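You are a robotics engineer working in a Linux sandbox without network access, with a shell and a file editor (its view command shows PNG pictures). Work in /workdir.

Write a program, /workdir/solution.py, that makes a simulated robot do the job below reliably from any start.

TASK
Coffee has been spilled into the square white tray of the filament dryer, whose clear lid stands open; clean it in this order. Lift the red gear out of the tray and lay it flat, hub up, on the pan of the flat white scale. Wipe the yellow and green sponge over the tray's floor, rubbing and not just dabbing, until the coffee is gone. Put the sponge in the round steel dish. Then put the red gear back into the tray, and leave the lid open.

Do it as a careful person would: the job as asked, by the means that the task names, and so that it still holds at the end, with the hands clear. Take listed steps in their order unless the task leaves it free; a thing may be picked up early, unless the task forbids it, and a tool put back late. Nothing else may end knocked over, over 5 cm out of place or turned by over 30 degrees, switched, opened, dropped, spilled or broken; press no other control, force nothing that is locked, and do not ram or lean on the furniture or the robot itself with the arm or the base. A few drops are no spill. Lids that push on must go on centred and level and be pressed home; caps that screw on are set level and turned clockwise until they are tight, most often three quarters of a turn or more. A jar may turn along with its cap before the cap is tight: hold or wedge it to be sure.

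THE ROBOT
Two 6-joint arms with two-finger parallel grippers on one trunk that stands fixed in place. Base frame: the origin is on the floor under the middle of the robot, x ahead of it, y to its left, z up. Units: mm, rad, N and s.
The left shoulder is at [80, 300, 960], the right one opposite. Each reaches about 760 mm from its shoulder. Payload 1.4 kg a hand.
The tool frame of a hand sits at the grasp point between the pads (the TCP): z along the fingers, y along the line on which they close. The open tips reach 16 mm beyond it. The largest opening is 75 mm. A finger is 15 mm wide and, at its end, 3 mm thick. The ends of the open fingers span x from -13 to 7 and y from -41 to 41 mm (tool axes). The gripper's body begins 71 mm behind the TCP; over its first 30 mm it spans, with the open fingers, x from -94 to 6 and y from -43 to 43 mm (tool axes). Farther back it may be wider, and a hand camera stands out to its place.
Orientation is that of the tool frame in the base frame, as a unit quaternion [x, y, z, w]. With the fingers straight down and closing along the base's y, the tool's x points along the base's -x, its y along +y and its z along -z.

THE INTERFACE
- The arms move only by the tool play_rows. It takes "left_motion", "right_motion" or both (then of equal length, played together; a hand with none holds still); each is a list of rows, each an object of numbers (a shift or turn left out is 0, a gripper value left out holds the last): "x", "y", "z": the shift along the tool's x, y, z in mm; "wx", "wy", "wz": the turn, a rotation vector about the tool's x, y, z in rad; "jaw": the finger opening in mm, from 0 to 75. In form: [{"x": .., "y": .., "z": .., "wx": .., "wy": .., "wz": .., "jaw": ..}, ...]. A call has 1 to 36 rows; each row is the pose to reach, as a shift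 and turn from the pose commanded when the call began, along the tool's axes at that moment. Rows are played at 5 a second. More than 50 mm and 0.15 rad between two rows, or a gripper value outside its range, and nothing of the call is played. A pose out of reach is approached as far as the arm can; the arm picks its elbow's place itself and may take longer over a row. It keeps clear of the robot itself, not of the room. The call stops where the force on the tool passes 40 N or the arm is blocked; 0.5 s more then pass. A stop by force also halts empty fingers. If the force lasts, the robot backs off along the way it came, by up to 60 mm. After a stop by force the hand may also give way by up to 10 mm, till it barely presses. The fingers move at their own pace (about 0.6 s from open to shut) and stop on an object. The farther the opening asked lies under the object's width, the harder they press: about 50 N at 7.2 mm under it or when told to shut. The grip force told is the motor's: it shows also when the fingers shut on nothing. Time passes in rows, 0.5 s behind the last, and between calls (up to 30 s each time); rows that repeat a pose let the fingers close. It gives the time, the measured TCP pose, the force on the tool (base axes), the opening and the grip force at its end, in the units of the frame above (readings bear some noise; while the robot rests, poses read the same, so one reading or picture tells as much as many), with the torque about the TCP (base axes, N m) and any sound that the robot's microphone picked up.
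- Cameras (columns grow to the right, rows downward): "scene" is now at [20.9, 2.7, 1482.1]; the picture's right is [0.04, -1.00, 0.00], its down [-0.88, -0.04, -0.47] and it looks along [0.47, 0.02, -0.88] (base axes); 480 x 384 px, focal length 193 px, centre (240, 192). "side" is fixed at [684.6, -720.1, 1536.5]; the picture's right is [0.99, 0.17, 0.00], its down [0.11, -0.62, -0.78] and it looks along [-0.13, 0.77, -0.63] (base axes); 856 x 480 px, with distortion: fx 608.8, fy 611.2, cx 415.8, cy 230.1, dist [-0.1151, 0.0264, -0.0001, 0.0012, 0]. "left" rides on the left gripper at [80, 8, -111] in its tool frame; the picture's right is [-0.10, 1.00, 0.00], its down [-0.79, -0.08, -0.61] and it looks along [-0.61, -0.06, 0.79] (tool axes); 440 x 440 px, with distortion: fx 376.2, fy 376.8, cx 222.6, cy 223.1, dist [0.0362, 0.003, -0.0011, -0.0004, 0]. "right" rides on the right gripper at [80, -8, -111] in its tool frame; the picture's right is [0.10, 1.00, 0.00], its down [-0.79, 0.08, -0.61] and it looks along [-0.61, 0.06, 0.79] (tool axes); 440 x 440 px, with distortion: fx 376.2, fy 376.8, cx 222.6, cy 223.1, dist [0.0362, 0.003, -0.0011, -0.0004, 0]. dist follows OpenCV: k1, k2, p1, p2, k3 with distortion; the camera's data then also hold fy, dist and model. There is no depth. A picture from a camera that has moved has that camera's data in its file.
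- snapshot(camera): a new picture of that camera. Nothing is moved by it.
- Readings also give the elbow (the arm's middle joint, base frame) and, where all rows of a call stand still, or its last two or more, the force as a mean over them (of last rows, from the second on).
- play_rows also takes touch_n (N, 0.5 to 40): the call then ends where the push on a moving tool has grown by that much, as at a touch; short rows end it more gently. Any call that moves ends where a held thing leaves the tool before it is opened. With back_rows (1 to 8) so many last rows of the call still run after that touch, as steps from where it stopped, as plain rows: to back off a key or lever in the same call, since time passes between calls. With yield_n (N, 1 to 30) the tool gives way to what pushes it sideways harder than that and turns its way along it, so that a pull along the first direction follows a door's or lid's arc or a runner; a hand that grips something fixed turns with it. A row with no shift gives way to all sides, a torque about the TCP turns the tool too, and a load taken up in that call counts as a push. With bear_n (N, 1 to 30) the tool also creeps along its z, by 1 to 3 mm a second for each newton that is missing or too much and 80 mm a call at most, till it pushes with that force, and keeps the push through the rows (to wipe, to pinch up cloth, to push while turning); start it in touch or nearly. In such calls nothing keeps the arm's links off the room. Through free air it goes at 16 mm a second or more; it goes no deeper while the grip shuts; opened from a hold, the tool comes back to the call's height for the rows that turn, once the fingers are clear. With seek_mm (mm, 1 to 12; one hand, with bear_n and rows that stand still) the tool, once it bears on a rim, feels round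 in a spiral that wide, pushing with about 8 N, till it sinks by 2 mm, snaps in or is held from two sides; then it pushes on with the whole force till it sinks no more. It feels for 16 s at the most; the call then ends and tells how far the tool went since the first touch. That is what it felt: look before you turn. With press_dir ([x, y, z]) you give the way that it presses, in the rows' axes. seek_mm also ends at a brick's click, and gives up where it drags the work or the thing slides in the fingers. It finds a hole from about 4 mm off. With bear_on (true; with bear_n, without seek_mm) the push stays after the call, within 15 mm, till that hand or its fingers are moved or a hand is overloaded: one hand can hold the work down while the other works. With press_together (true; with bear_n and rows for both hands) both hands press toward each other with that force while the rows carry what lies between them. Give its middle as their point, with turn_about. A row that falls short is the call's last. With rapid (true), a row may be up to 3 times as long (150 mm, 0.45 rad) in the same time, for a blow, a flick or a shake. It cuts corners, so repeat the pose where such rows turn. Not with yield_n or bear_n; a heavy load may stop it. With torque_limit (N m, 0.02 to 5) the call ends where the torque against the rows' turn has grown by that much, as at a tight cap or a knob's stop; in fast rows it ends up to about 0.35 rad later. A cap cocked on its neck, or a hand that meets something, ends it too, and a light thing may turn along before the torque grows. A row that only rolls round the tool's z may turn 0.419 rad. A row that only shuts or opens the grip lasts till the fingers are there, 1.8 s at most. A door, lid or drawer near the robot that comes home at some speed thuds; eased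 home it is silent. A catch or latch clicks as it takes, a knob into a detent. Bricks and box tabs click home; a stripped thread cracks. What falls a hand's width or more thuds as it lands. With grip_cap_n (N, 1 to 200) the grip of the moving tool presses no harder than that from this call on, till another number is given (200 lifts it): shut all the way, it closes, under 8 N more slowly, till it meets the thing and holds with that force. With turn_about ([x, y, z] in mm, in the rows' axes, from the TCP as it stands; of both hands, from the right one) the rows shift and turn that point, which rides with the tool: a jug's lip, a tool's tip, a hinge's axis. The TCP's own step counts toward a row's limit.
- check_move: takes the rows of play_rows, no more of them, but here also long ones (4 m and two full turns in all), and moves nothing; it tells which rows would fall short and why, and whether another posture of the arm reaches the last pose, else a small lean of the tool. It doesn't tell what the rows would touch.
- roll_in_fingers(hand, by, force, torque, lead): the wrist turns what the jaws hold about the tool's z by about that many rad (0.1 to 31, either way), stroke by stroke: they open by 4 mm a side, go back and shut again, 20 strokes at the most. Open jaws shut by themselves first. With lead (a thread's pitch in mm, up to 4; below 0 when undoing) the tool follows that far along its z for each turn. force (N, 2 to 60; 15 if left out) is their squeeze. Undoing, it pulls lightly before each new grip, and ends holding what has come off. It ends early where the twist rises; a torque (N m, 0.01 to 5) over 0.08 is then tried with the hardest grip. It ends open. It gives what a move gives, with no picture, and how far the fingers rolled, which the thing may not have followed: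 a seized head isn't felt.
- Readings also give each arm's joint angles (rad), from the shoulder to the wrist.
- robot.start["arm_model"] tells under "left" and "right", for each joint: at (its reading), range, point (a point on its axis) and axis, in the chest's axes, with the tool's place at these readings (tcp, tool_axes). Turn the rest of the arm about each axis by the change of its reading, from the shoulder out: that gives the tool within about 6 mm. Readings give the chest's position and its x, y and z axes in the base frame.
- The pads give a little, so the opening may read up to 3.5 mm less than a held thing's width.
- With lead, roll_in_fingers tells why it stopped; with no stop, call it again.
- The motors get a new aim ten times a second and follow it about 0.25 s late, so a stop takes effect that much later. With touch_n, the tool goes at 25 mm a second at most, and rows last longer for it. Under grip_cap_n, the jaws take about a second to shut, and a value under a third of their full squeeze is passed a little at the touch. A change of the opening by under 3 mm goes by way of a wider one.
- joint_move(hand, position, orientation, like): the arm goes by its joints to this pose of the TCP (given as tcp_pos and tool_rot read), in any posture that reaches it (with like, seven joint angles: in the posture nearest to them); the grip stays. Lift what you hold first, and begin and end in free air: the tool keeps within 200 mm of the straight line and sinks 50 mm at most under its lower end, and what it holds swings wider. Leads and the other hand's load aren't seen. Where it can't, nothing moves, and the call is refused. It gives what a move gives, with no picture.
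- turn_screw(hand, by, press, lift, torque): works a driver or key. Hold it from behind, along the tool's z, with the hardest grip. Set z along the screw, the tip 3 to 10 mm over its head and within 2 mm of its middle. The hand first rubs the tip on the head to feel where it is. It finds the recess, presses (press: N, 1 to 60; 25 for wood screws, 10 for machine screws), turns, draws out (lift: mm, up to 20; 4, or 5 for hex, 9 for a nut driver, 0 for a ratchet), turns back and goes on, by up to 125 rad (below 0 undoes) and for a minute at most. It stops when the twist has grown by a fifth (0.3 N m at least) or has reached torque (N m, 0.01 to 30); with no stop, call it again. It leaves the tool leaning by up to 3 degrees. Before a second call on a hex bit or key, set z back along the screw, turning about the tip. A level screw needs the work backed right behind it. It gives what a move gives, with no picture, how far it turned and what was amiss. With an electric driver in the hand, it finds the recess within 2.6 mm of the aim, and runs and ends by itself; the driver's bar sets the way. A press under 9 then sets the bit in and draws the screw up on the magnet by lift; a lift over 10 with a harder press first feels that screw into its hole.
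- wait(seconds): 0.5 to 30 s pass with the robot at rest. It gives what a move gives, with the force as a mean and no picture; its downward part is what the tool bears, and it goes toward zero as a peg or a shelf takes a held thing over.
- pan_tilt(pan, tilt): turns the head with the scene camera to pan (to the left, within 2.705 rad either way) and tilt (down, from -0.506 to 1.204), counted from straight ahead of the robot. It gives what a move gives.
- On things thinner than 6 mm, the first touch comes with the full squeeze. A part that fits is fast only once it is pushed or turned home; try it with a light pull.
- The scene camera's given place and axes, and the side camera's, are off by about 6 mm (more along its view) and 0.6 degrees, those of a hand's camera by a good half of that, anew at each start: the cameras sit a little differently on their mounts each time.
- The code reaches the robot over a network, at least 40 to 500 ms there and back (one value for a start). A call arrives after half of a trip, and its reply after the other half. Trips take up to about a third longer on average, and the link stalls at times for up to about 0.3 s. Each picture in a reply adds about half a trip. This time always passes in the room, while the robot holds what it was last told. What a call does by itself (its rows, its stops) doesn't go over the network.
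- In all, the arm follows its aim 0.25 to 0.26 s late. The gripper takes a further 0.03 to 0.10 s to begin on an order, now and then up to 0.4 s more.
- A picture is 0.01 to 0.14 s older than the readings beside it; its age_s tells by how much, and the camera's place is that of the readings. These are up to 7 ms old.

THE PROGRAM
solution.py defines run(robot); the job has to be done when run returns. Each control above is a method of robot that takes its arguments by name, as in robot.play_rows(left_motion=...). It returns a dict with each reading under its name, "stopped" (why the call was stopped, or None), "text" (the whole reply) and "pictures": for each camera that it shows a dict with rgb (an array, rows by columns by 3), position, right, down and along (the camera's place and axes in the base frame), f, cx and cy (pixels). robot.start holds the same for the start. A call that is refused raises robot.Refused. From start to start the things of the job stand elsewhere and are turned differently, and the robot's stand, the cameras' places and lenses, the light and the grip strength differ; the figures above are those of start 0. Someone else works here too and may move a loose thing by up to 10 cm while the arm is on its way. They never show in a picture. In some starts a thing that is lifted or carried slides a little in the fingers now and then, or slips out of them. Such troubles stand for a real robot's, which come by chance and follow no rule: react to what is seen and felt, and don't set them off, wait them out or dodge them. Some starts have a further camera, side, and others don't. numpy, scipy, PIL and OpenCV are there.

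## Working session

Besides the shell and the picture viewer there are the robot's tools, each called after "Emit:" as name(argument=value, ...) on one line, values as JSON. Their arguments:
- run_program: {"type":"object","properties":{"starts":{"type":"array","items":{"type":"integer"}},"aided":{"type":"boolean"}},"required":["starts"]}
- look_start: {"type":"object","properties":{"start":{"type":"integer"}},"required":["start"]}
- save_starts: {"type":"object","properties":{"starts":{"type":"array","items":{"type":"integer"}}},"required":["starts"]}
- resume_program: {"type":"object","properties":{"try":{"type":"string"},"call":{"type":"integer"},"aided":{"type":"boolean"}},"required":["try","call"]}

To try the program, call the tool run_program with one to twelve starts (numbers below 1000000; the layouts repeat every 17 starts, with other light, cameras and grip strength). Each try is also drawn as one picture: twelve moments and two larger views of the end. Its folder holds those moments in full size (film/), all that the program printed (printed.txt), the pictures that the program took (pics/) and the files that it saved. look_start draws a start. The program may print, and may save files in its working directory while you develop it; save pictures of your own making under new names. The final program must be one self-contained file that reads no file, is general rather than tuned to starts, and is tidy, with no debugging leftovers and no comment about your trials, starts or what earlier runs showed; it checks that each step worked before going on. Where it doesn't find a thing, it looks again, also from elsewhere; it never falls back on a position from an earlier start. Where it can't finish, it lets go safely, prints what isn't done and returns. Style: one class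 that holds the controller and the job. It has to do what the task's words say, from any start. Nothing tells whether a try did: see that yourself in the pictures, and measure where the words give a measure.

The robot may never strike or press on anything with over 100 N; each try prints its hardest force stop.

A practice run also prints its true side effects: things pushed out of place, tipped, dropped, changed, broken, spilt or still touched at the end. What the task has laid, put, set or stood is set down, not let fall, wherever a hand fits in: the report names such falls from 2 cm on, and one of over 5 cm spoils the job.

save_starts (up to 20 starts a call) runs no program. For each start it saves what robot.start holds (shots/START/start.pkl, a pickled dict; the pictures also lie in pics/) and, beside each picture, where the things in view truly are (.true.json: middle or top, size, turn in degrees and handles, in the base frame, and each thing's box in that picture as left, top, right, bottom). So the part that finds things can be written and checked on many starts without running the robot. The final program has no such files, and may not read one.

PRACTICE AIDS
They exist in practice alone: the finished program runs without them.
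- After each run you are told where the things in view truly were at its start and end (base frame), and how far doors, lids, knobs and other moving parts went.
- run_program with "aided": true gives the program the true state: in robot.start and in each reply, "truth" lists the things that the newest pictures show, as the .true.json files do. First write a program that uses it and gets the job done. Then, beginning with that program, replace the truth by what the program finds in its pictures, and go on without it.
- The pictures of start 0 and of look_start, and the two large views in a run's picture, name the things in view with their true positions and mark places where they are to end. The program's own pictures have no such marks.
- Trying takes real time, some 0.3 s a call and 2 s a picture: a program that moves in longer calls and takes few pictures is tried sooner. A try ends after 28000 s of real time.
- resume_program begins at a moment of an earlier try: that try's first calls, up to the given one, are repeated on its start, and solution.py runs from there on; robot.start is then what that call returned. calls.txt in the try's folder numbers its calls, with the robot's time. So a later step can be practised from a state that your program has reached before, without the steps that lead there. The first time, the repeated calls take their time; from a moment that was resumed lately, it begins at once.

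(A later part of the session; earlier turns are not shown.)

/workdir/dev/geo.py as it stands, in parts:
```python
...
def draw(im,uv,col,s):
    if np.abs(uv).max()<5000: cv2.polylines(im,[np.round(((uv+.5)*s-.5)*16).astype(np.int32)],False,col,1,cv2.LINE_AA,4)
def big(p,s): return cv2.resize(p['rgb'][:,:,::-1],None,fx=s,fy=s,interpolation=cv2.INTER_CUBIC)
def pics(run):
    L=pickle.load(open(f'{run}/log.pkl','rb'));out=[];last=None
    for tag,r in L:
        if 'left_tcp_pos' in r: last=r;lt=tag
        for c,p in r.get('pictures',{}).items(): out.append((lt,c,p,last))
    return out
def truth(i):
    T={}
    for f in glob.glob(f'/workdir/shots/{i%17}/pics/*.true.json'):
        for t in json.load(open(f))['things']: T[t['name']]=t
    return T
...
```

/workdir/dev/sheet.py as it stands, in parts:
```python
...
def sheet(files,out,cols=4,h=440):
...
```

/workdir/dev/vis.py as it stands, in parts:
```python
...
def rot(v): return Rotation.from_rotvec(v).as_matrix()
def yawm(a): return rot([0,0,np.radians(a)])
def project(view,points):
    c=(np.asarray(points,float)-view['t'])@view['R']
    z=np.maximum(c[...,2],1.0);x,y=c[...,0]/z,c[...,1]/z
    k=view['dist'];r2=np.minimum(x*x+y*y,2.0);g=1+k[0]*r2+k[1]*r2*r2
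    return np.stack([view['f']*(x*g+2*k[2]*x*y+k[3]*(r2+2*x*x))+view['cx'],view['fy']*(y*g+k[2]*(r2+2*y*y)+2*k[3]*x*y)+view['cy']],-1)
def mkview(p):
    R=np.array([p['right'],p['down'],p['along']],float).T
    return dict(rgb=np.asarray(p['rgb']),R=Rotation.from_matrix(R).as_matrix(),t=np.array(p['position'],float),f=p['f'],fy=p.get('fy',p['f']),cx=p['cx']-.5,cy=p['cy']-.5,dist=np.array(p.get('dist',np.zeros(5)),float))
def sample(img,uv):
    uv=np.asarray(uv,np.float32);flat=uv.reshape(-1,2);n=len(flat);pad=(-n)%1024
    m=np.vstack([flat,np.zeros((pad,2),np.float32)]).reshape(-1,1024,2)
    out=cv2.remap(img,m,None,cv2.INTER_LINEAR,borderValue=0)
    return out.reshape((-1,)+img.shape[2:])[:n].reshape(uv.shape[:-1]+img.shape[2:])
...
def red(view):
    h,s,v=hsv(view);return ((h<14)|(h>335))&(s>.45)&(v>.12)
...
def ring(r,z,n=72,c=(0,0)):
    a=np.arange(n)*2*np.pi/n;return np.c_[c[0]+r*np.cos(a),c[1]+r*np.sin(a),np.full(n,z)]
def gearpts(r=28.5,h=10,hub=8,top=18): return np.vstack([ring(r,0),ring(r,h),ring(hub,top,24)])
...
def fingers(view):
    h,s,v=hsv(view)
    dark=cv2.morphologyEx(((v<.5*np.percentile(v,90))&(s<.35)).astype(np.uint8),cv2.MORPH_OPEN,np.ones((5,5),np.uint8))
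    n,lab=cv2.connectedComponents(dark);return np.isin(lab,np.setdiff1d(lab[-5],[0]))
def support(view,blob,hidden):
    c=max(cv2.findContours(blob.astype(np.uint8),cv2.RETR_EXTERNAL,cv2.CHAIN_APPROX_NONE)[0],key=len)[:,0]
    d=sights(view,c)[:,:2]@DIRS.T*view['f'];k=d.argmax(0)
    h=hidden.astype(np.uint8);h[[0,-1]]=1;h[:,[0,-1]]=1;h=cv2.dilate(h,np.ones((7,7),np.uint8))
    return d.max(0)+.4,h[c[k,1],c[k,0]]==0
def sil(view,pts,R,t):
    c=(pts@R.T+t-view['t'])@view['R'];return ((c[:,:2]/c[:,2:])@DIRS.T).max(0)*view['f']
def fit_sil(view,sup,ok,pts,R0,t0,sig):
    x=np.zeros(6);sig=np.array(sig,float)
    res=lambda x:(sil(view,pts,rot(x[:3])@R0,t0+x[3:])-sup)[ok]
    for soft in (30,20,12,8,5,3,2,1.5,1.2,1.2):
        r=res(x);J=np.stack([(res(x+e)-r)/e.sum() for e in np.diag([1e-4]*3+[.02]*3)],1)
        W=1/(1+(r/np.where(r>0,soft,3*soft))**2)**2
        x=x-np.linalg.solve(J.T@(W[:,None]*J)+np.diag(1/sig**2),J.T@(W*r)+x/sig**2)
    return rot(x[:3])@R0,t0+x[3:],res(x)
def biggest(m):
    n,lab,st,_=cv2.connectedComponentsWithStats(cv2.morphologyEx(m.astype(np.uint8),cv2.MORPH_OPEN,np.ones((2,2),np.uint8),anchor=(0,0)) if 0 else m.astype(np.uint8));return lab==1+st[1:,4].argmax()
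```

View /workdir/v/a.png

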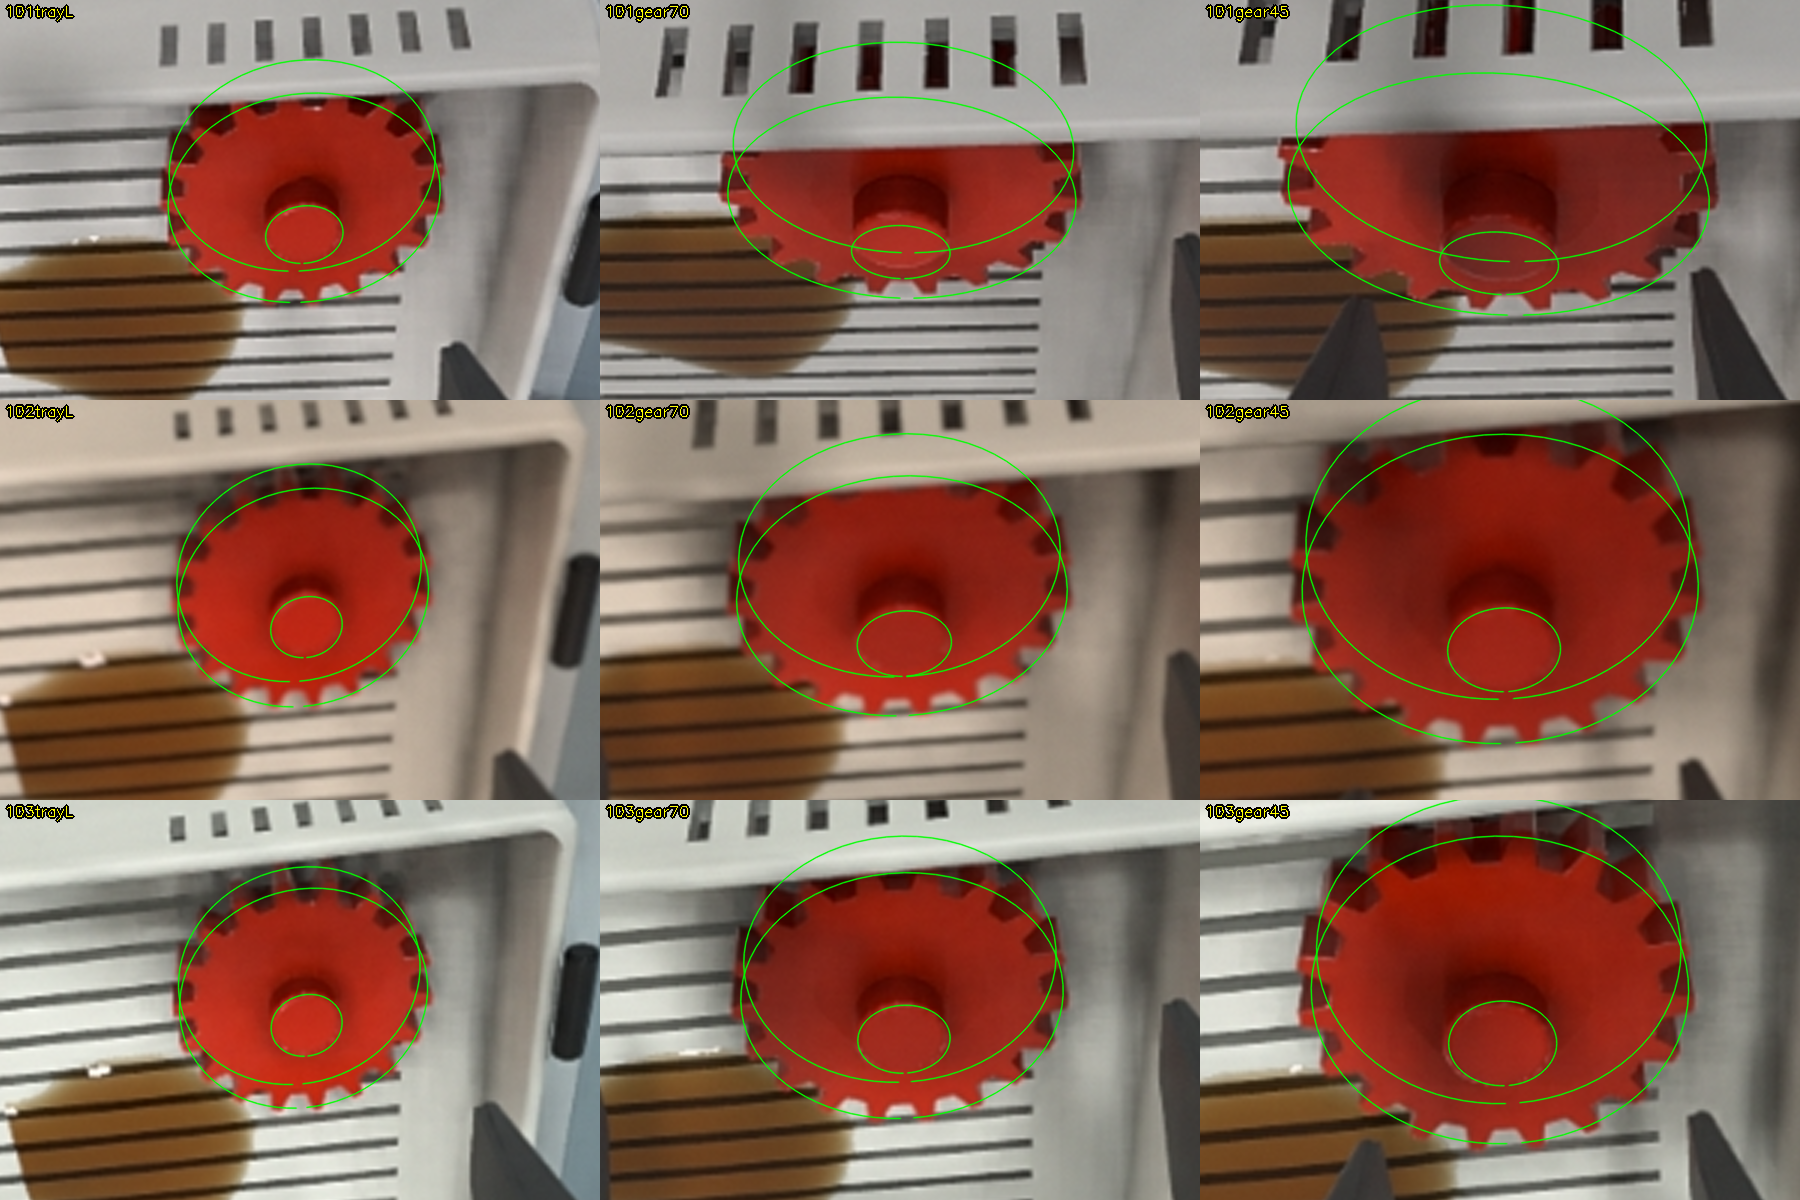

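```bash
cd /workdir; cat > dev/s4.py <<'E'
import sys;sys.path.insert(0,'dev')
from geo import pics,truth,big,draw;from sheet import sheet
from vis import *
import pickle
res=pickle.load(open('v/tray.pkl','rb'));S=[]
for s in range(101,113):
    for tag,c,p,r in pics(f'runs/003_start{s}'):
        if tag in('trayL','gear70','gear45') and s not in(104,107):
            v=mkview(p);R,t=res[s,tag][:2];b=biggest(red(v));sup,ok=support(v,b,fingers(v))
            g=R@[-45,45,0]+t
            e=sil(v,gearpts(29.3),R,g)-sup
            S.append((v,sup,ok&(np.abs(e)<5),R,g,s,tag,ok))
f=lambda x:np.concatenate([(sil(v,gearpts(x[0],x[1]),R,g+R@[x[2],x[3],x[4]])-sup)[ok] for v,sup,ok,R,g,*_ in S])
q=least_squares(f,[29,10,0,0,0],loss='soft_l1');print(q.x,np.median(np.abs(q.fun)))
q=least_squares(lambda x:f(np.r_[x,0,0,0]),[29,10],loss='soft_l1');print(q.x,np.median(np.abs(q.fun)))
o=[]
for v,sup,_,R,g,s,tag,ok in S:
    Rg,tg,e=fit_sil(v,sup,ok,gearpts(*q.x),R,g+[3,3,0],[.002]*3+[20]*3);Rg,t2,e=fit_sil(v,sup,ok,gearpts(*q.x),R,g+[3,3,0],[.002]*3+[20,20,.3])
    print(s,tag,((tg-g)@R).round(1),((t2-g)@R).round(1))
E
python dev/s4.py
cat > dev/s5.py <<'E'
import sys,time;sys.path.insert(0,'dev')
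from geo import pics,truth,big,draw;from sheet import sheet
from vis import *
import pickle
def box_outline(hx,hy,n=8):
    u=np.linspace(-.85,.85,n);o=np.ones(n);z=0*o
    return np.vstack([np.c_[s*hx*o,hy*u,s*o,z] for s in(-1,1)]+[np.c_[hx*u,s*hy*o,z,s*o] for s in(-1,1)])
def disc_outline(r,n=32):
    d=ring(1,0,n)[:,:2];return np.c_[r*d,d]
def scan(view,feat,outline,low,high,centres,yaws,gap,level):
    out=[]
    for a in yaws:
        M=yawm(a)[:2,:2];n=outline[:,2:]@M.T;P=centres[:,None]+outline[:,:2]@M.T
        z=np.where(((P-view['t'][:2])*n).sum(2)>0,high,low)
        uv=project(view,np.dstack([P,z]));d=project(view,np.dstack([P+gap*n,z]))-uv
        out.append(np.tanh((sample(feat,uv-d)-sample(feat,uv+d))/level).reshape(len(P),-1).mean(1))
    return np.array(out)
def gridpts(c,h,step):
    g=np.arange(-h,h+1,step);return np.stack(np.meshgrid(g,g),-1).reshape(-1,2)+c[:2]
def match(view,feat,outline,low,high,centres,yaws,level):
    s=scan(view,cv2.GaussianBlur(feat,(0,0),1.2),outline,low,high,centres,yaws,11,level);i,j=np.unravel_index(s.argmax(),s.shape)
    c=gridpts(centres[j],16,2);y=yaws[i]+np.arange(-8,9,2.) if len(yaws)>1 else yaws
    s=scan(view,feat,outline,low,high,c,y,4,2*level);i,j=np.unravel_index(s.argmax(),s.shape)
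    return c[j],y[i],s.max()
allp=[]
for s in range(101,113):
    allp+=[(s,p) for tag,c,p,r in pics(f'runs/003_start{s}') if c=='scene' and tag=='parkR']
allp+=[(s,pickle.load(open(f'shots/{s}/start.pkl','rb'))['pictures']['scene']) for s in range(17)]
for s,p in allp:
    v=mkview(p);T=truth(s);L=np.log(v['rgb'].astype(np.float32)+8);warm=L[...,0]-L[...,2];t0=time.time()
    d=np.array(T['dryer chamber']['top'][:2])
    c,a,q=match(v,warm,box_outline(95,95),760,845,gridpts(d+[20,-15],90,10),np.arange(-90,0,10.),.04)
    o=f'{s} tray {(c-d).round()} {a} {q:.2f}';e=c-d
    g=gridpts(c,340,12);g=g[np.abs((g-c)@yawm(a)[:2,:2]).max(1)>165]
    c2,a2,q=match(v,warm,box_outline(85,110),760,778,g,np.arange(-90,90,12.),.04)
    o+=f' | scale {(c2-T["parts scale"]["centre"][:2]).round()} {a2} {q:.2f}'
    g=gridpts(c,400,10);g=g[np.abs((g-c)@yawm(a)[:2,:2]).max(1)>150]
    c3,_,q=match(v,np.dstack([warm,-.4*L.mean(2)]),disc_outline(75),780,802,g,[0],.04)
    o+=f' | dish {(c3-T["marble dish"]["centre"][:2]).round()} rel {(c3-T["marble dish"]["centre"][:2]-e).round()} {q:.2f} {time.time()-t0:.1f}s'
    print(o)
E
python dev/s5.py
```

```text
[29.73481127  7.33231421 -0.53652979 -0.36340438  2.77271301] 0.5235185295736464
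[29.43741054 10.03366073] 0.6615781786984201
101 trayL [-0.4 -0.3  0.8] [ 0.2 -0.3  0.2]
101 gear70 [ 0.6 -0.4 -1.6] [-0.9 -0.1 -0.4]
101 gear45 [-0.3 -0.2 -1.2] [-1.4 -0.1 -0.5]
102 trayL [-0.8  0.   0.5] [-0.5  0.1  0.1]
102 gear70 [-1.4 -0.3  1.2] [-0.6 -0.3  0.4]
102 gear45 [-1.8 -0.3  2. ] [-0.9 -0.3  1. ]
103 trayL [ 0.  -0.1  0. ] [ 0. -0.  0.]
103 gear70 [-0.6 -0.4  0.9] [-0.1 -0.4  0.3]
103 gear45 [-1.  -0.5  2.1] [-0.2 -0.6  0.9]
105 trayL [-0.  -0.1  0.3] [ 0.2 -0.   0. ]
105 gear70 [-0.9 -0.5  1.6] [ 0.3 -0.6  0.5]
105 gear45 [-1.8 -0.4  1.7] [-1.2 -0.4  0.9]
106 trayL [ 0.2 -0.  -0.2] [ 0.1 -0.  -0. ]
106 gear70 [-0.7 -0.6  1.1] [ 0.  -0.6  0.4]
106 gear45 [-1.7 -0.4  1.4] [-1.1 -0.5  0.8]
108 trayL [-3.  -0.6  2.5] [-0.3 -0.3  0.2]
108 gear70 [-0.3 -0.3  0.1] [-0.1 -0.3  0. ]
108 gear45 [-0.8 -0.8  1.1] [ 0.4 -0.9  0.5]
109 trayL [ 1.8 -0.2 -1.8] [ 0.6 -0.3 -0.2]
109 gear70 [-0.6 -0.1 -2. ] [-1.9  0.2 -0.4]
109 gear45 [-0.4 -0.5  0.8] [ 0.1 -0.6  0.3]
110 trayL [-0.3  0.1  0.3] [-0.1  0.1  0. ]
110 gear70 [-1.3 -0.4  1.4] [-0.4 -0.3  0.4]
110 gear45 [-1.6 -0.4  1.8] [-0.8 -0.4  0.9]
111 trayL [-0.  -0.2  0.4] [ 0.3 -0.2  0.1]
111 gear70 [-0.6 -0.3  0.3] [-0.3 -0.3  0.1]
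111 gear45 [-1.  -0.4  0.4] [-0.6 -0.4  0.2]
112 trayL [-2.2  0.2  2.7] [-0.6  0.2  0.2]
112 gear70 [-0.8 -0.5  0.7] [-0.4 -0.5  0.2]
112 gear45 [-3.9 -0.1  3.9] [-0.8 -0.3  0.9]
101 tray [ 18. -11.] -46.0 0.71 | scale [ 13. -14.] -46.0 0.59 | dish [  7. -13.] rel [-11.  -2.] 0.44 0.5s
102 tray [ 8. -1.] -44.0 0.75 | scale [8. 1.] -46.0 0.61 | dish [176.   9.] rel [168.  10.] 0.31 0.4s
103 tray [  4. -11.] -44.0 0.72 | scale [  1. -12.] -44.0 0.63 | dish [ -2. -10.] rel [-6.  1.] 0.43 0.5s
104 tray [-4. -7.] -44.0 0.72 | scale [-1. -5.] -44.0 0.60 | dish [-20.   2.] rel [-16.   9.] 0.41 0.4s
105 tray [4. 9.] -46.0 0.68 | scale [2. 9.] -46.0 0.58 | dish [228.  30.] rel [224.  21.] 0.41 0.5s
106 tray [ 6. -5.] -46.0 0.81 | scale [ 6. -1.] -46.0 0.77 | dish [-7. -4.] rel [-13.   1.] 0.40 0.4s
107 tray [-6.  3.] -44.0 0.79 | scale [-9.  2.] -44.0 0.68 | dish [225.   9.] rel [231.   6.] 0.37 0.5s
108 tray [-12.  -9.] -46.0 0.77 | scale [-7. -3.] -46.0 0.62 | dish [219. -11.] rel [231.  -2.] 0.43 0.4s
109 tray [4. 3.] -44.0 0.81 | scale [0. 2.] -44.0 0.85 | dish [282. -12.] rel [278. -15.] 0.22 0.4s
110 tray [10.  1.] -46.0 0.78 | scale [9. 2.] -46.0 0.64 | dish [-1.  3.] rel [-11.   2.] 0.42 0.5s
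111 tray [ 6. -7.] -46.0 0.76 | scale [ 5. -6.] -46.0 0.61 | dish [-7. -5.] rel [-13.   2.] 0.42 0.4s
112 tray [-6.  3.] -46.0 0.72 | scale [-5.  0.] -46.0 0.58 | dish [-17.   3.] rel [-11.   0.] 0.49 0.4s
0 tray [-4. -5.] -44.0 0.68 | scale [-4. -9.] -44.0 0.51 | dish [192.  25.] rel [196.  30.] 0.39 0.5s
1 tray [0. 3.] -44.0 0.74 | scale [-3.  2.] -46.0 0.67 | dish [-10.   2.] rel [-10.  -1.] 0.42 0.4s
2 tray [0. 5.] -46.0 0.72 | scale [-1.  5.] -46.0 0.69 | dish [-8.  6.] rel [-8.  1.] 0.45 0.4s
3 tray [22. -7.] -44.0 0.74 | scale [20. -3.] -44.0 0.58 | dish [ 44. 388.] rel [ 22. 395.] 0.23 0.4s
4 tray [ 8. -9.] -44.0 0.73 | scale [10. -7.] -46.0 0.64 | dish [ -1. -10.] rel [-9. -1.] 0.44 0.4s
5 tray [10. -1.] -46.0 0.75 | scale [11.  0.] -46.0 0.69 | dish [241.  11.] rel [231.  12.] 0.32 0.4s
6 tray [ 8. -3.] -46.0 0.67 | scale [ 7. -3.] -46.0 0.49 | dish [243.  -5.] rel [235.  -2.] 0.47 0.4s
7 tray [-8.  9.] -44.0 0.67 | scale [-6.  6.] -44.0 0.57 | dish [270. -14.] rel [278. -23.] 0.40 0.4s
8 tray [34.  1.] -46.0 0.57 | scale [21.  4.] -44.0 0.46 | dish [29. -3.] rel [-5. -4.] 0.40 0.4s
9 tray [4. 5.] -46.0 0.78 | scale [3. 4.] -44.0 0.69 | dish [-7.  7.] rel [-11.   2.] 0.38 0.4s
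10 tray [14.  9.] -46.0 0.62 | scale [15.  0.] -46.0 0.42 | dish [11.  1.] rel [-3. -8.] 0.53 0.4s
11 tray [8. 5.] -46.0 0.70 | scale [5. 4.] -44.0 0.58 | dish [-132.  457.] rel [-140.  452.] 0.21 0.5s
12 tray [ 0. 25.] -44.0 0.74 | scale [ 2. 19.] -44.0 0.56 | dish [217.  46.] rel [217.  21.] 0.33 0.5s
13 tray [8. 7.] -44.0 0.75 | scale [3. 6.] -44.0 0.68 | dish [0. 4.] rel [-8. -3.] 0.44 0.4s
14 tray [-6. 15.] -44.0 0.70 | scale [-7. 10.] -44.0 0.57 | dish [-22.  20.] rel [-16.   5.] 0.47 0.4s
15 tray [ 2. -7.] -46.0 0.71 | scale [ 4. -7.] -46.0 0.61 | dish [262. -47.] rel [260. -40.] 0.38 0.4s
16 tray [12. 13.] -46.0 0.71 | scale [ 9. 10.] -44.0 0.67 | dish [ 3. 15.] rel [-9.  2.] 0.45 0.4s
```

```bash
cd /workdir; cat > dev/s6.py <<'E'
import sys;sys.path.insert(0,'dev')
from geo import pics,truth,big,draw;from sheet import sheet
from vis import *
import pickle
res=pickle.load(open('v/tray.pkl','rb'))
ims=[];im2=[]
for s in range(101,113):
    T=truth(s);c0=T['marble dish']['centre']
    for tag,c,p,r in pics(f'runs/003_start{s}'):
        v=mkview(p)
        if tag=='dish':
            w,dt=res[s,'trayR'][6],res[s,'trayR'][4];tcp=np.array(r['right_tcp_pos']);Rt=Rotation.from_quat(r['right_tool_rot']).as_matrix()
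            dR=rot(Rt@np.radians(w));v['R']=dR@v['R'];v['t']=tcp+dt+dR@(v['t']-tcp)
            im=big(p,1)
            for rr,z in((75,802),(65,760)): draw(im,project(v,ring(rr,z,c=c0)),(0,255,0),1)
            ims.append((str(s),im))
sheet(ims,'v/a.png',4,440)
E
python dev/s6.py
```

```text
(no output)
```

View /workdir/v/a.png

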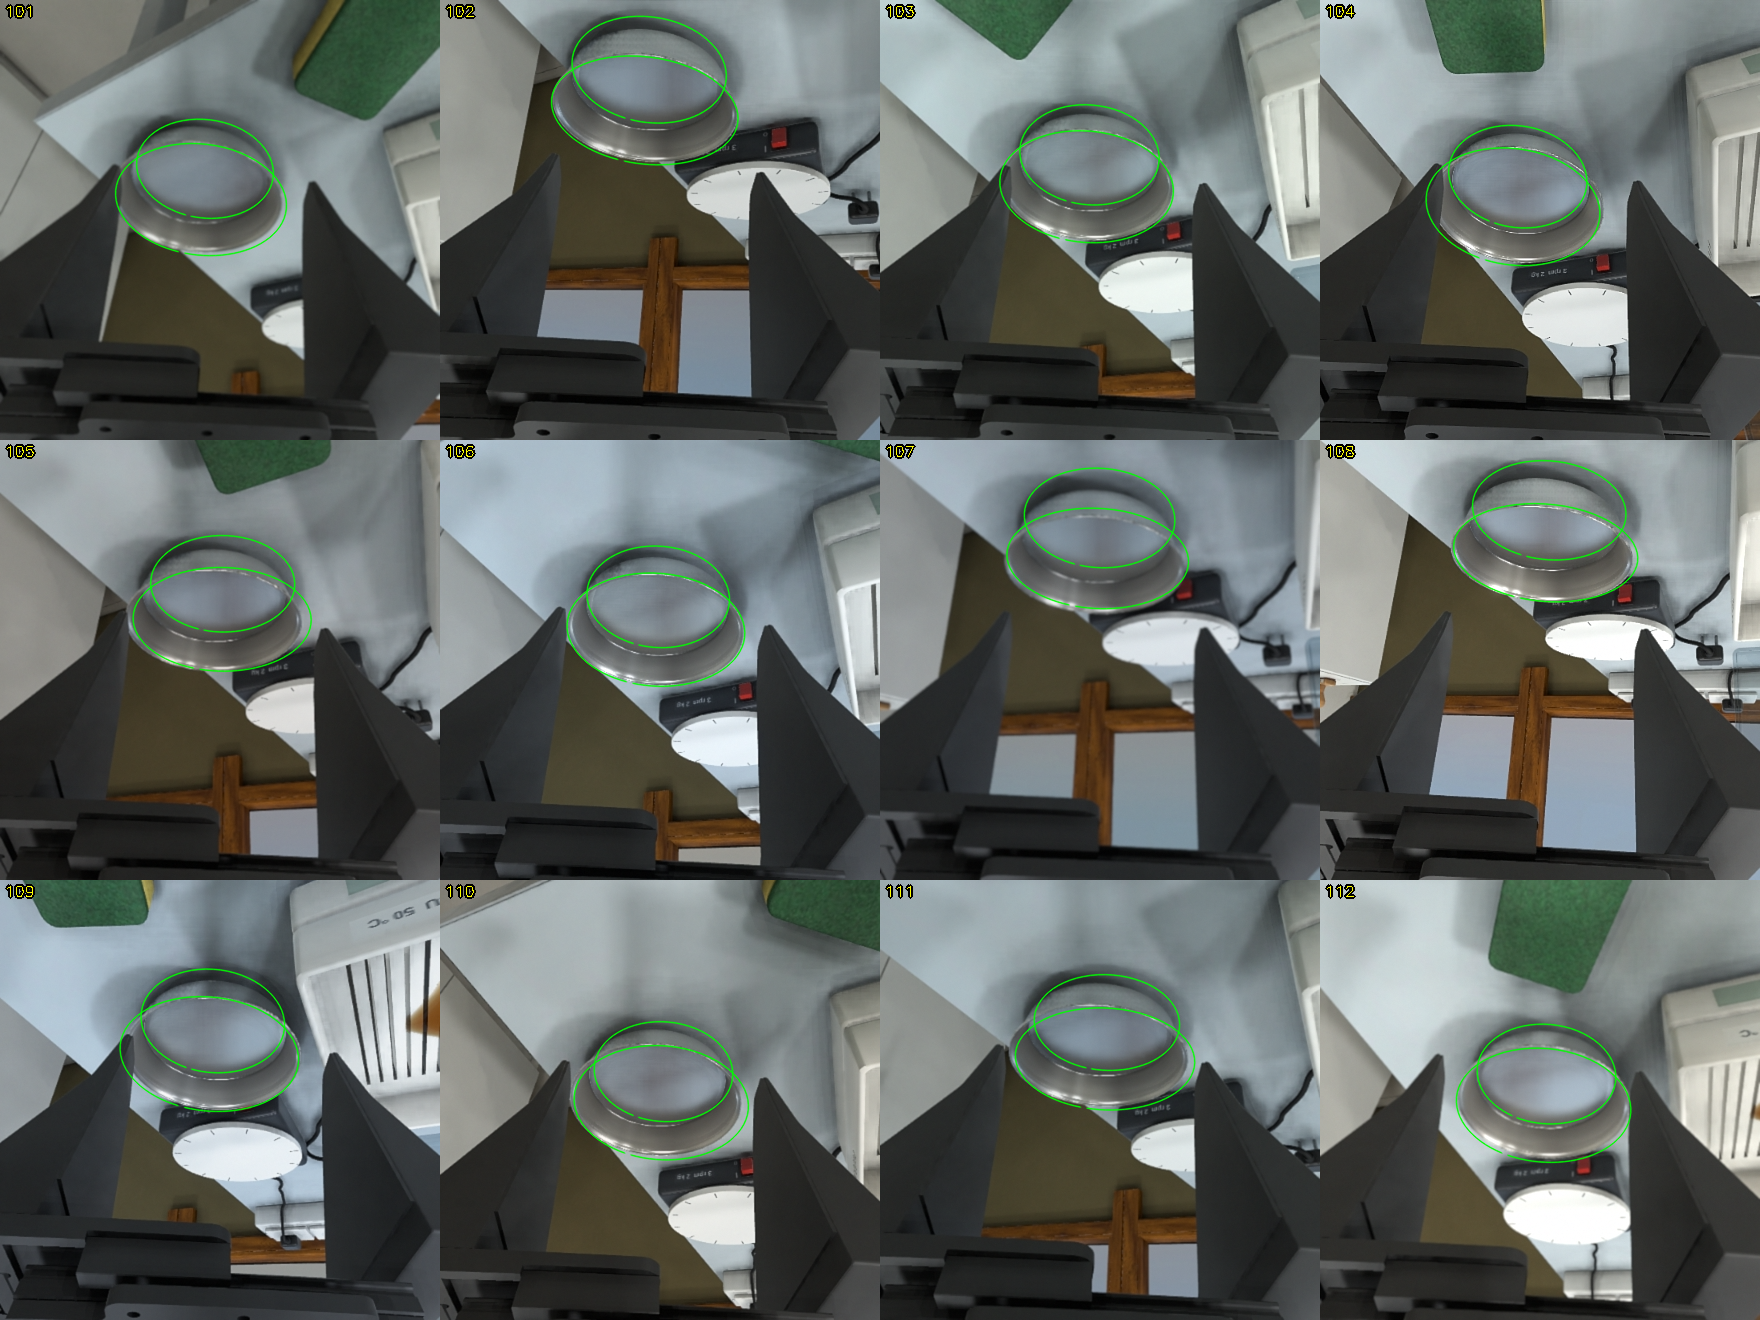

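```bash
cd /workdir; cat > dev/s7.py <<'E'
import sys;sys.path.insert(0,'dev')
src=open('dev/s5.py').read().split('for s,p in allp')[0];exec(src)
ims=[];acc=[]
for s,p in allp:
    v=mkview(p);T=truth(s);L=np.log(v['rgb'].astype(np.float32)+8);warm=L[...,0]-L[...,2]
    d=np.array(T['dryer chamber']['top'][:2])
    c,a,q=match(v,warm,box_outline(95,95),760,845,gridpts(d+[20,-15],90,10),np.arange(-90,0,10.),.04)
    c0=np.array(T['marble dish']['centre'][:2])+c-d;u=c0-v['t'][:2];u/=np.linalg.norm(u)
    g=np.arange(-120,120.1,1);X,Y=np.meshgrid(-g,-g,indexing='ij')
    P=c0+X[...,None]*u+Y[...,None]*[-u[1],u[0]];uv=project(v,np.dstack([P,np.full(X.shape,802)]))
    o=sample(v['rgb'],uv)[...,::-1].copy();l=sample(L.mean(2),uv);w=sample(warm,uv);acc.append((l-np.median(l),w-np.median(w)))
    cv2.circle(o,(120,120),75,(0,255,0));ims.append((str(s),o))
m=np.median(acc,0)
for k,f in((0,300),(1,1200)):
    o=cv2.cvtColor(np.clip(128+m[k]*f,0,255).astype(np.uint8),cv2.COLOR_GRAY2BGR);cv2.circle(o,(120,120),75,(0,255,0));ims.append(('mean',o))
sheet(ims,'v/a.png',8,230)
np.set_printoptions(precision=2,suppress=True,linewidth=200)
print(m[0][::6,120]);print(m[0][120,::6]);print(m[1][::6,120])
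E
python dev/s7.py
```

```text
[-0.56 -0.53 -0.52 -0.51 -0.53 -0.27 -0.08  0.07  0.29  0.24 -0.03 -0.15 -0.18 -0.23 -0.26 -0.18 -0.19 -0.19 -0.1  -0.06 -0.05 -0.03 -0.01 -0.   -0.   -0.01 -0.01 -0.01 -0.02 -0.04 -0.05 -0.06 -0.1
 -0.04 -0.06 -0.14 -0.21 -0.19 -0.1   0.01  0.09]
[-0.1  -0.07 -0.05 -0.05  0.    0.01  0.06  0.07 -0.1  -0.27 -0.35 -0.49 -0.38 -0.19 -0.1  -0.06 -0.04 -0.03 -0.04 -0.04 -0.05 -0.05 -0.06 -0.07 -0.09 -0.11 -0.17 -0.22 -0.23 -0.34 -0.4  -0.36 -0.23
  0.06  0.16  0.18  0.19  0.18  0.14  0.08  0.06]
[ 0.1   0.09  0.09  0.08  0.07  0.04  0.03  0.03  0.04  0.06  0.07  0.07  0.08  0.08  0.07  0.05  0.03  0.01  0.    0.    0.    0.   -0.   -0.   -0.   -0.   -0.01 -0.01 -0.    0.   -0.   -0.01 -0.01
 -0.01 -0.02 -0.03 -0.05 -0.05 -0.06 -0.05 -0.05]
```

View /workdir/v/a.png

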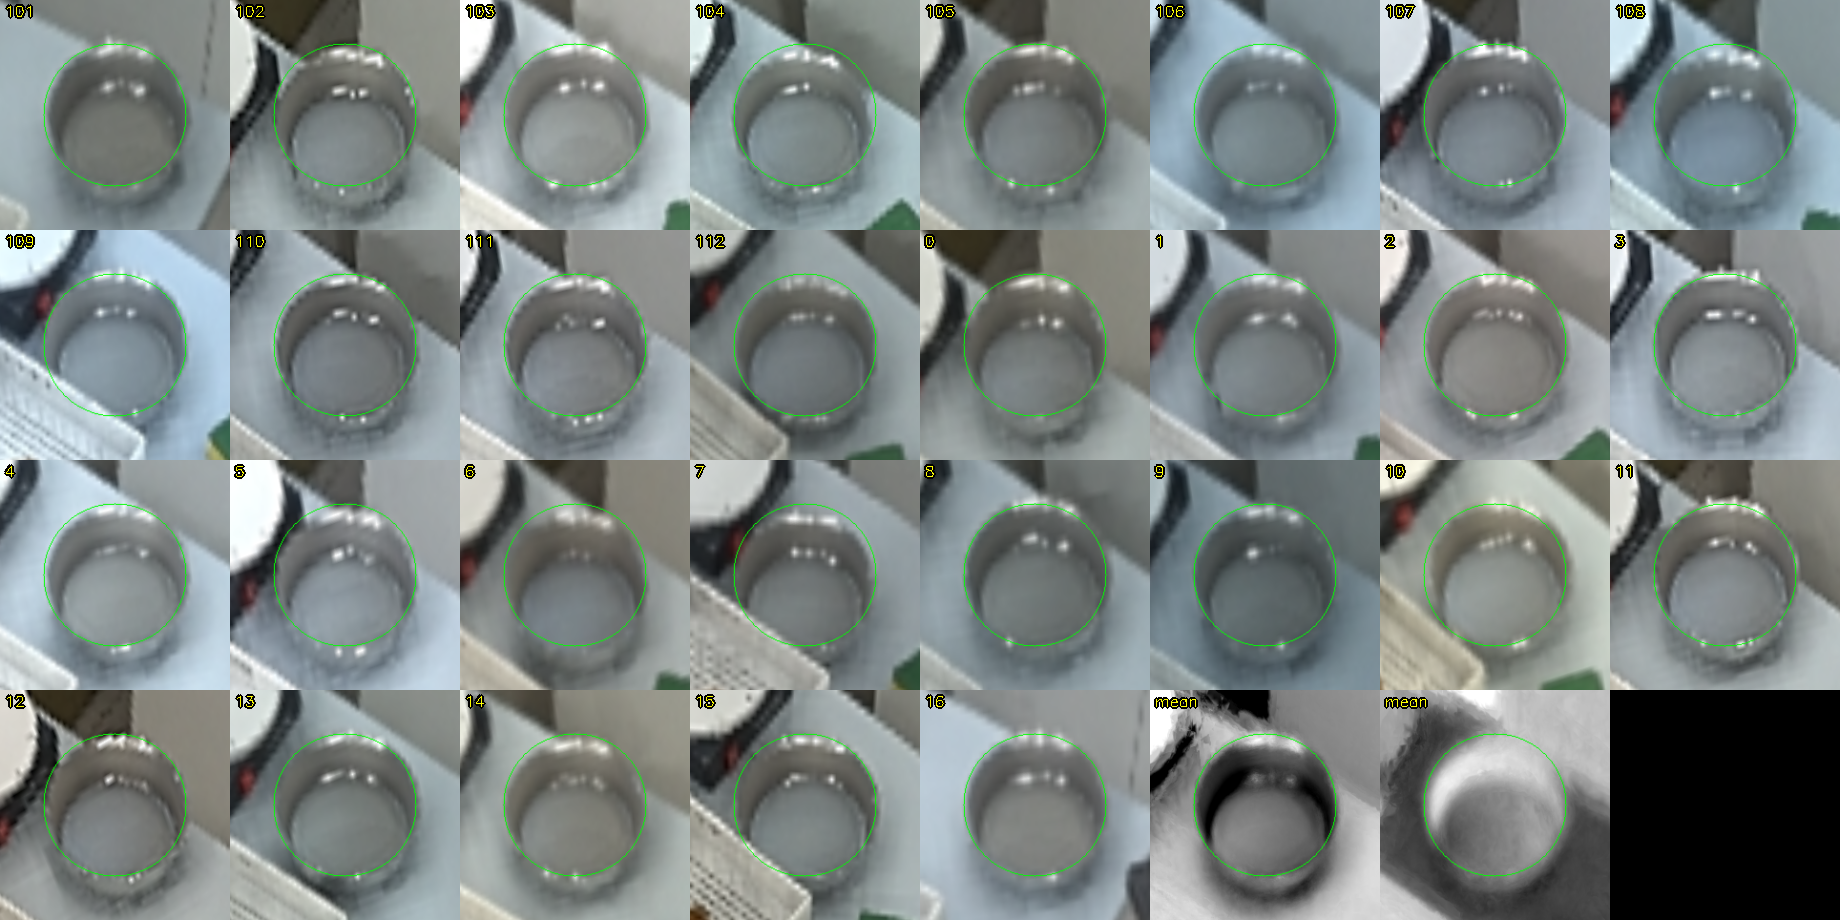

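```bash
cd /workdir; cat > dev/s8.py <<'E'
import sys;sys.path.insert(0,'dev')
src=open('dev/s5.py').read().split('for s,p in allp')[0];exec(src)
match0=match
def arc(r,z,deg): a=np.radians(deg);return np.c_[r*np.cos(a),r*np.sin(a),np.full(len(a),z)]
def dish_pairs(g,rf=58,zf=772,rr=72):
    both=lambda a,b:np.r_[np.arange(a,b+1,10.),-np.arange(a,b+1,10.)]
    f,s,t=both(25,175),both(45,115),both(5,25)
    return np.stack([np.vstack([arc(rf-g,zf,f),arc(rr+g,802,s),arc(rr-4,802,t)]),np.vstack([arc(rf+g,zf,f),arc(rr-g,802,s),arc(rr-24,802,t)])])
def scan2(view,feat,pairs,centres,yaws,level):
    out=[]
    for a in yaws:
        f=sample(feat,project(view,(pairs@yawm(a).T)[:,None]+np.c_[centres,0*centres[:,0]][:,None]))
        out.append(np.tanh((f[0]-f[1])/level).mean(1))
    return np.array(out)
for rf,zf,level in((58,772,.15),(56,770,.15),(60,775,.15),(58,772,.08)):
  R=[]
  for s,p in allp:
    v=mkview(p);T=truth(s);L=np.log(v['rgb'].astype(np.float32)+8);warm=L[...,0]-L[...,2];t0=time.time()
    d=np.array(T['dryer chamber']['top'][:2])
    c,a,q=match(v,warm,box_outline(95,95),760,845,gridpts(d+[20,-15],90,10),np.arange(-90,0,10.),.04);e=c-d
    g=gridpts(c,400,7);g=g[(np.abs((g-c)@yawm(a)[:2,:2]).max(1)>150)&(g[:,0]>250)]
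    feat=L.mean(2)-1.0*warm
    S=scan2(v,cv2.GaussianBlur(feat,(0,0),.8),dish_pairs(8,rf,zf),g,[-25,-10],level).max(0);b=g[S.argmax()]
    far=np.linalg.norm(g-b,axis=1)>40;sec=S[far].max()
    g2=gridpts(b,12,1.5);az=np.degrees(np.arctan2(*(b-v['t'][:2])[::-1]));S2=scan2(v,feat,dish_pairs(5,rf,zf),g2,[az],2*level)[0];b=g2[S2.argmax()]
    R.append(np.r_[s,b-T["marble dish"]["centre"][:2]-e,S.max(),sec,S2.max(),time.time()-t0])
  R=np.array(R);np.set_printoptions(precision=2,suppress=True,linewidth=200)
  print(rf,zf,level,np.median(R,0),R[:,1:3].std(0),'min margin',(R[:,3]-R[:,4]).min(),R[:,3].min(),R[:,4].max())
  if rf==58 and level==.15: print(R)
E
python dev/s8.py
```

```text
58 772 0.15 [14.   -3.5  -2.5   0.71  0.46  0.55  0.34] [31.23 46.08] min margin 0.021840274333953857 0.461637943983078 0.5396757125854492
[[ 101.     -3.5    -4.      0.6     0.44    0.51    0.69]
 [ 102.     -7.5    -3.5     0.76    0.52    0.57    0.35]
 [ 103.     -1.5    -2.5     0.74    0.48    0.56    0.35]
 [ 104.     -5.      3.      0.65    0.52    0.56    0.31]
 [ 105.     -1.5    -3.      0.77    0.53    0.59    0.36]
 [ 106.     -5.     -3.5     0.65    0.54    0.54    0.34]
 [ 107.     -4.     -1.      0.55    0.47    0.42    0.5 ]
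 [ 108.     -6.     -1.      0.78    0.45    0.59    0.37]
 [ 109.     -2.     -2.5     0.46    0.42    0.37    0.33]
 [ 110.     -6.5    -1.      0.65    0.51    0.53    0.31]
 [ 111.      0.5    -4.      0.76    0.5     0.59    0.38]
 [ 112.     -3.5    -3.      0.88    0.48    0.69    0.37]
 [   0.     -3.5    -2.      0.71    0.46    0.56    0.45]
 [   1.     -3.     -4.      0.75    0.43    0.53    0.33]
 [   2.     -3.5     0.5     0.69    0.5     0.55    0.31]
 [   3.     -3.      1.5     0.7     0.44    0.5     0.37]
 [   4.     -1.     -5.      0.79    0.48    0.6     0.33]
 [   5.     -5.5    -2.5     0.49    0.43    0.37    0.34]
 [   6.     -6.     -3.5     0.86    0.5     0.61    0.4 ]
 [   7.   -173.   -254.5     0.46    0.44    0.34    0.32]
 [   8.     12.     -4.      0.54    0.47    0.41    0.34]
 [   9.     -5.5     0.5     0.7     0.46    0.56    0.34]
 [  10.      3.5    -7.      0.82    0.43    0.6     0.31]
 [  11.     -3.5     1.      0.77    0.45    0.54    0.29]
 [  12.     -3.     -6.      0.71    0.45    0.53    0.34]
 [  13.     -3.5    -0.5     0.76    0.43    0.54    0.38]
 [  14.     -5.     -1.      0.78    0.49    0.6     0.29]
 [  15.     -5.     -3.5     0.63    0.43    0.49    0.33]
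 [  16.     -2.     -1.5     0.63    0.39    0.55    0.35]]
56 770 0.15 [14.   -3.5   0.    0.71  0.48  0.54  0.36] [40.99 47.11] min margin 0.010111838579177856 0.4531431198120117 0.5523285269737244
60 775 0.15 [14.   -3.5  -3.5   0.69  0.45  0.58  0.36] [24.07  9.52] min margin 0.02216857671737671 0.43678969144821167 0.530850887298584
58 772 0.08 [14.   -5.   -2.5   0.8   0.53  0.7   0.34] [29.74  9.98] min margin 0.00559958815574646 0.5008779764175415 0.5887271165847778
```

```bash
cd /workdir; cat > dev/s9.py <<'E'
import sys;sys.path.insert(0,'dev')
src=open('dev/s5.py').read().split('for s,p in allp')[0];exec(src)
def dish_shading(slope,step):
    p=gridpts(np.zeros(2),84,step);r=np.linalg.norm(p,axis=1);far=p[:,0]/np.maximum(r,1)
    soft=lambda d:1/(1+np.exp(-d/2.5))
    wall=soft(np.linalg.norm(p+[SH*slope,0],axis=1)-RF)
    shade=-wall*(.4-.2*np.maximum(far,0)**2)+.45*soft(r-60)*soft((far-.87)*60)
    shade+=soft(r-73)*(.1-shade)
    keep=(r<70)|((r<85)&(np.abs(far)<.55))
    return p[keep],shade[keep]
def ncc(view,feat,free,centres,step):
    d=centres-view['t'][:2];n=np.linalg.norm(d,axis=1);u=d/n[:,None]
    p,shade=dish_shading(1.1,step)
    P=centres[:,None]+p[:,:1]*u[:,None]+p[:,1:]*(u[:,::-1]*[-1,1])[:,None]
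    uv=project(view,np.dstack([P,np.full(P.shape[:2],802)]));f,w=sample(feat,uv),sample(free,uv)+1e-4
    seen=w.mean(1);w/=w.sum(1,keepdims=True);f=f-(w*f).sum(1,keepdims=True);t=shade-(w*shade).sum(1,keepdims=True)
    return 2*(w*f*t).sum(1)/((w*(f*f+t*t)).sum(1)+1e-6)*np.minimum(1,seen/.7)
for SH,RF in((28,58),(25,58),(25,61),(22,60)):
  R=[]
  for s,p in allp:
    v=mkview(p);T=truth(s);L=np.log(v['rgb'].astype(np.float32)+8);warm=L[...,0]-L[...,2];t0=time.time()
    d=np.array(T['dryer chamber']['top'][:2])
    c,a,q=match(v,warm,box_outline(95,95),760,845,gridpts(d+[20,-15],90,10),np.arange(-90,0,10.),.04);e=c-d
    box=np.array([[i*98,j*98,z] for i in(-1,1) for j in(-1,1) for z in(760,845)])@yawm(a).T+np.r_[c,0]
    free=np.ones(warm.shape,np.float32);cv2.fillConvexPoly(free,cv2.convexHull(project(v,box).round().astype(np.int32)),0)
    g=gridpts(c,400,7);g=g[(np.abs((g-c)@yawm(a)[:2,:2]).max(1)>150)&(g[:,0]>250)]
    feat=L.mean(2)
    S=ncc(v,cv2.GaussianBlur(feat,(0,0),.8),free,g,12);b=g[S.argmax()]
    far=np.linalg.norm(g-b,axis=1)>40;sec=S[far].max()
    g2=gridpts(b,12,1.5);S2=ncc(v,cv2.GaussianBlur(feat,(0,0),.6),free,g2,4);b=g2[S2.argmax()]
    R.append(np.r_[s,b-T["marble dish"]["centre"][:2]-e,S.max(),sec,S2.max(),time.time()-t0])
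  R=np.array(R);np.set_printoptions(precision=2,suppress=True,linewidth=200)
  print(SH,RF,np.median(R,0),R[:,1:3].std(0),'min margin',(R[:,3]-R[:,4]).min(),R[:,3].min(),R[:,4].max())
print(R)
E
python dev/s9.py
```

```text
28 58 [14.   -6.5  -2.    0.81  0.5   0.83  0.37] [5.61 2.09] min margin 0.010513047009157006 0.5260428417752767 0.5594648405770459
25 58 [14.   -8.   -1.    0.79  0.49  0.81  0.44] [5.83 2.12] min margin 0.030821153080995645 0.5383510391205455 0.5591784283045077
25 61 [ 14.   -10.5   -1.     0.78   0.51   0.79   0.33] [6.03 2.19] min margin 0.038451057918989506 0.5573643486096135 0.5622509461529503
22 60 [ 14.   -10.5   -1.     0.77   0.5    0.77   0.39] [6.17 2.2 ] min margin 0.047378830726429566 0.5504854003437055 0.5532373514603228
[[101.    -5.5   -4.5    0.72   0.45   0.77   0.34]
 [102.   -20.5   -0.5    0.73   0.46   0.72   0.33]
 [103.    -4.    -1.     0.77   0.55   0.8    0.35]
 [104.   -15.     6.     0.77   0.5    0.76   0.33]
 [105.    -5.5   -3.     0.82   0.51   0.83   0.38]
 [106.   -12.    -1.     0.78   0.53   0.81   0.39]
 [107.   -17.5    0.     0.55   0.47   0.58   0.36]
 [108.   -14.5    2.     0.79   0.49   0.8    0.42]
 [109.   -11.5    0.5    0.73   0.54   0.7    0.41]
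 [110.    -6.    -2.5    0.72   0.43   0.7    0.41]
 [111.   -15.5    0.5    0.77   0.45   0.77   0.39]
 [112.    -7.5    0.     0.77   0.55   0.8    0.42]
 [  0.   -11.5   -2.     0.7    0.55   0.71   0.39]
 [  1.    -7.    -2.5    0.78   0.52   0.79   0.34]
 [  2.    -9.    -1.     0.81   0.43   0.81   0.33]
 [  3.    -7.     0.     0.79   0.46   0.8    0.4 ]
 [  4.   -11.    -2.     0.77   0.42   0.8    0.52]
 [  5.   -23.5   -1.     0.55   0.51   0.55   0.39]
 [  6.   -18.5    0.5    0.75   0.53   0.76   0.39]
 [  7.   -22.5    2.     0.61   0.51   0.58   0.38]
 [  8.    -0.5   -4.     0.76   0.43   0.79   0.32]
 [  9.   -11.     0.5    0.75   0.5    0.75   0.39]
 [ 10.    -0.5   -5.5    0.82   0.44   0.83   0.49]
 [ 11.    -7.5   -0.5    0.75   0.44   0.75   0.34]
 [ 12.   -20.    -2.     0.71   0.55   0.71   0.42]
 [ 13.    -4.5   -2.     0.78   0.53   0.77   0.37]
 [ 14.   -10.5    0.5    0.79   0.5    0.79   0.36]
 [ 15.    -7.5   -2.     0.77   0.55   0.78   0.39]
 [ 16.    -6.    -3.     0.77   0.49   0.8    0.7 ]]
```

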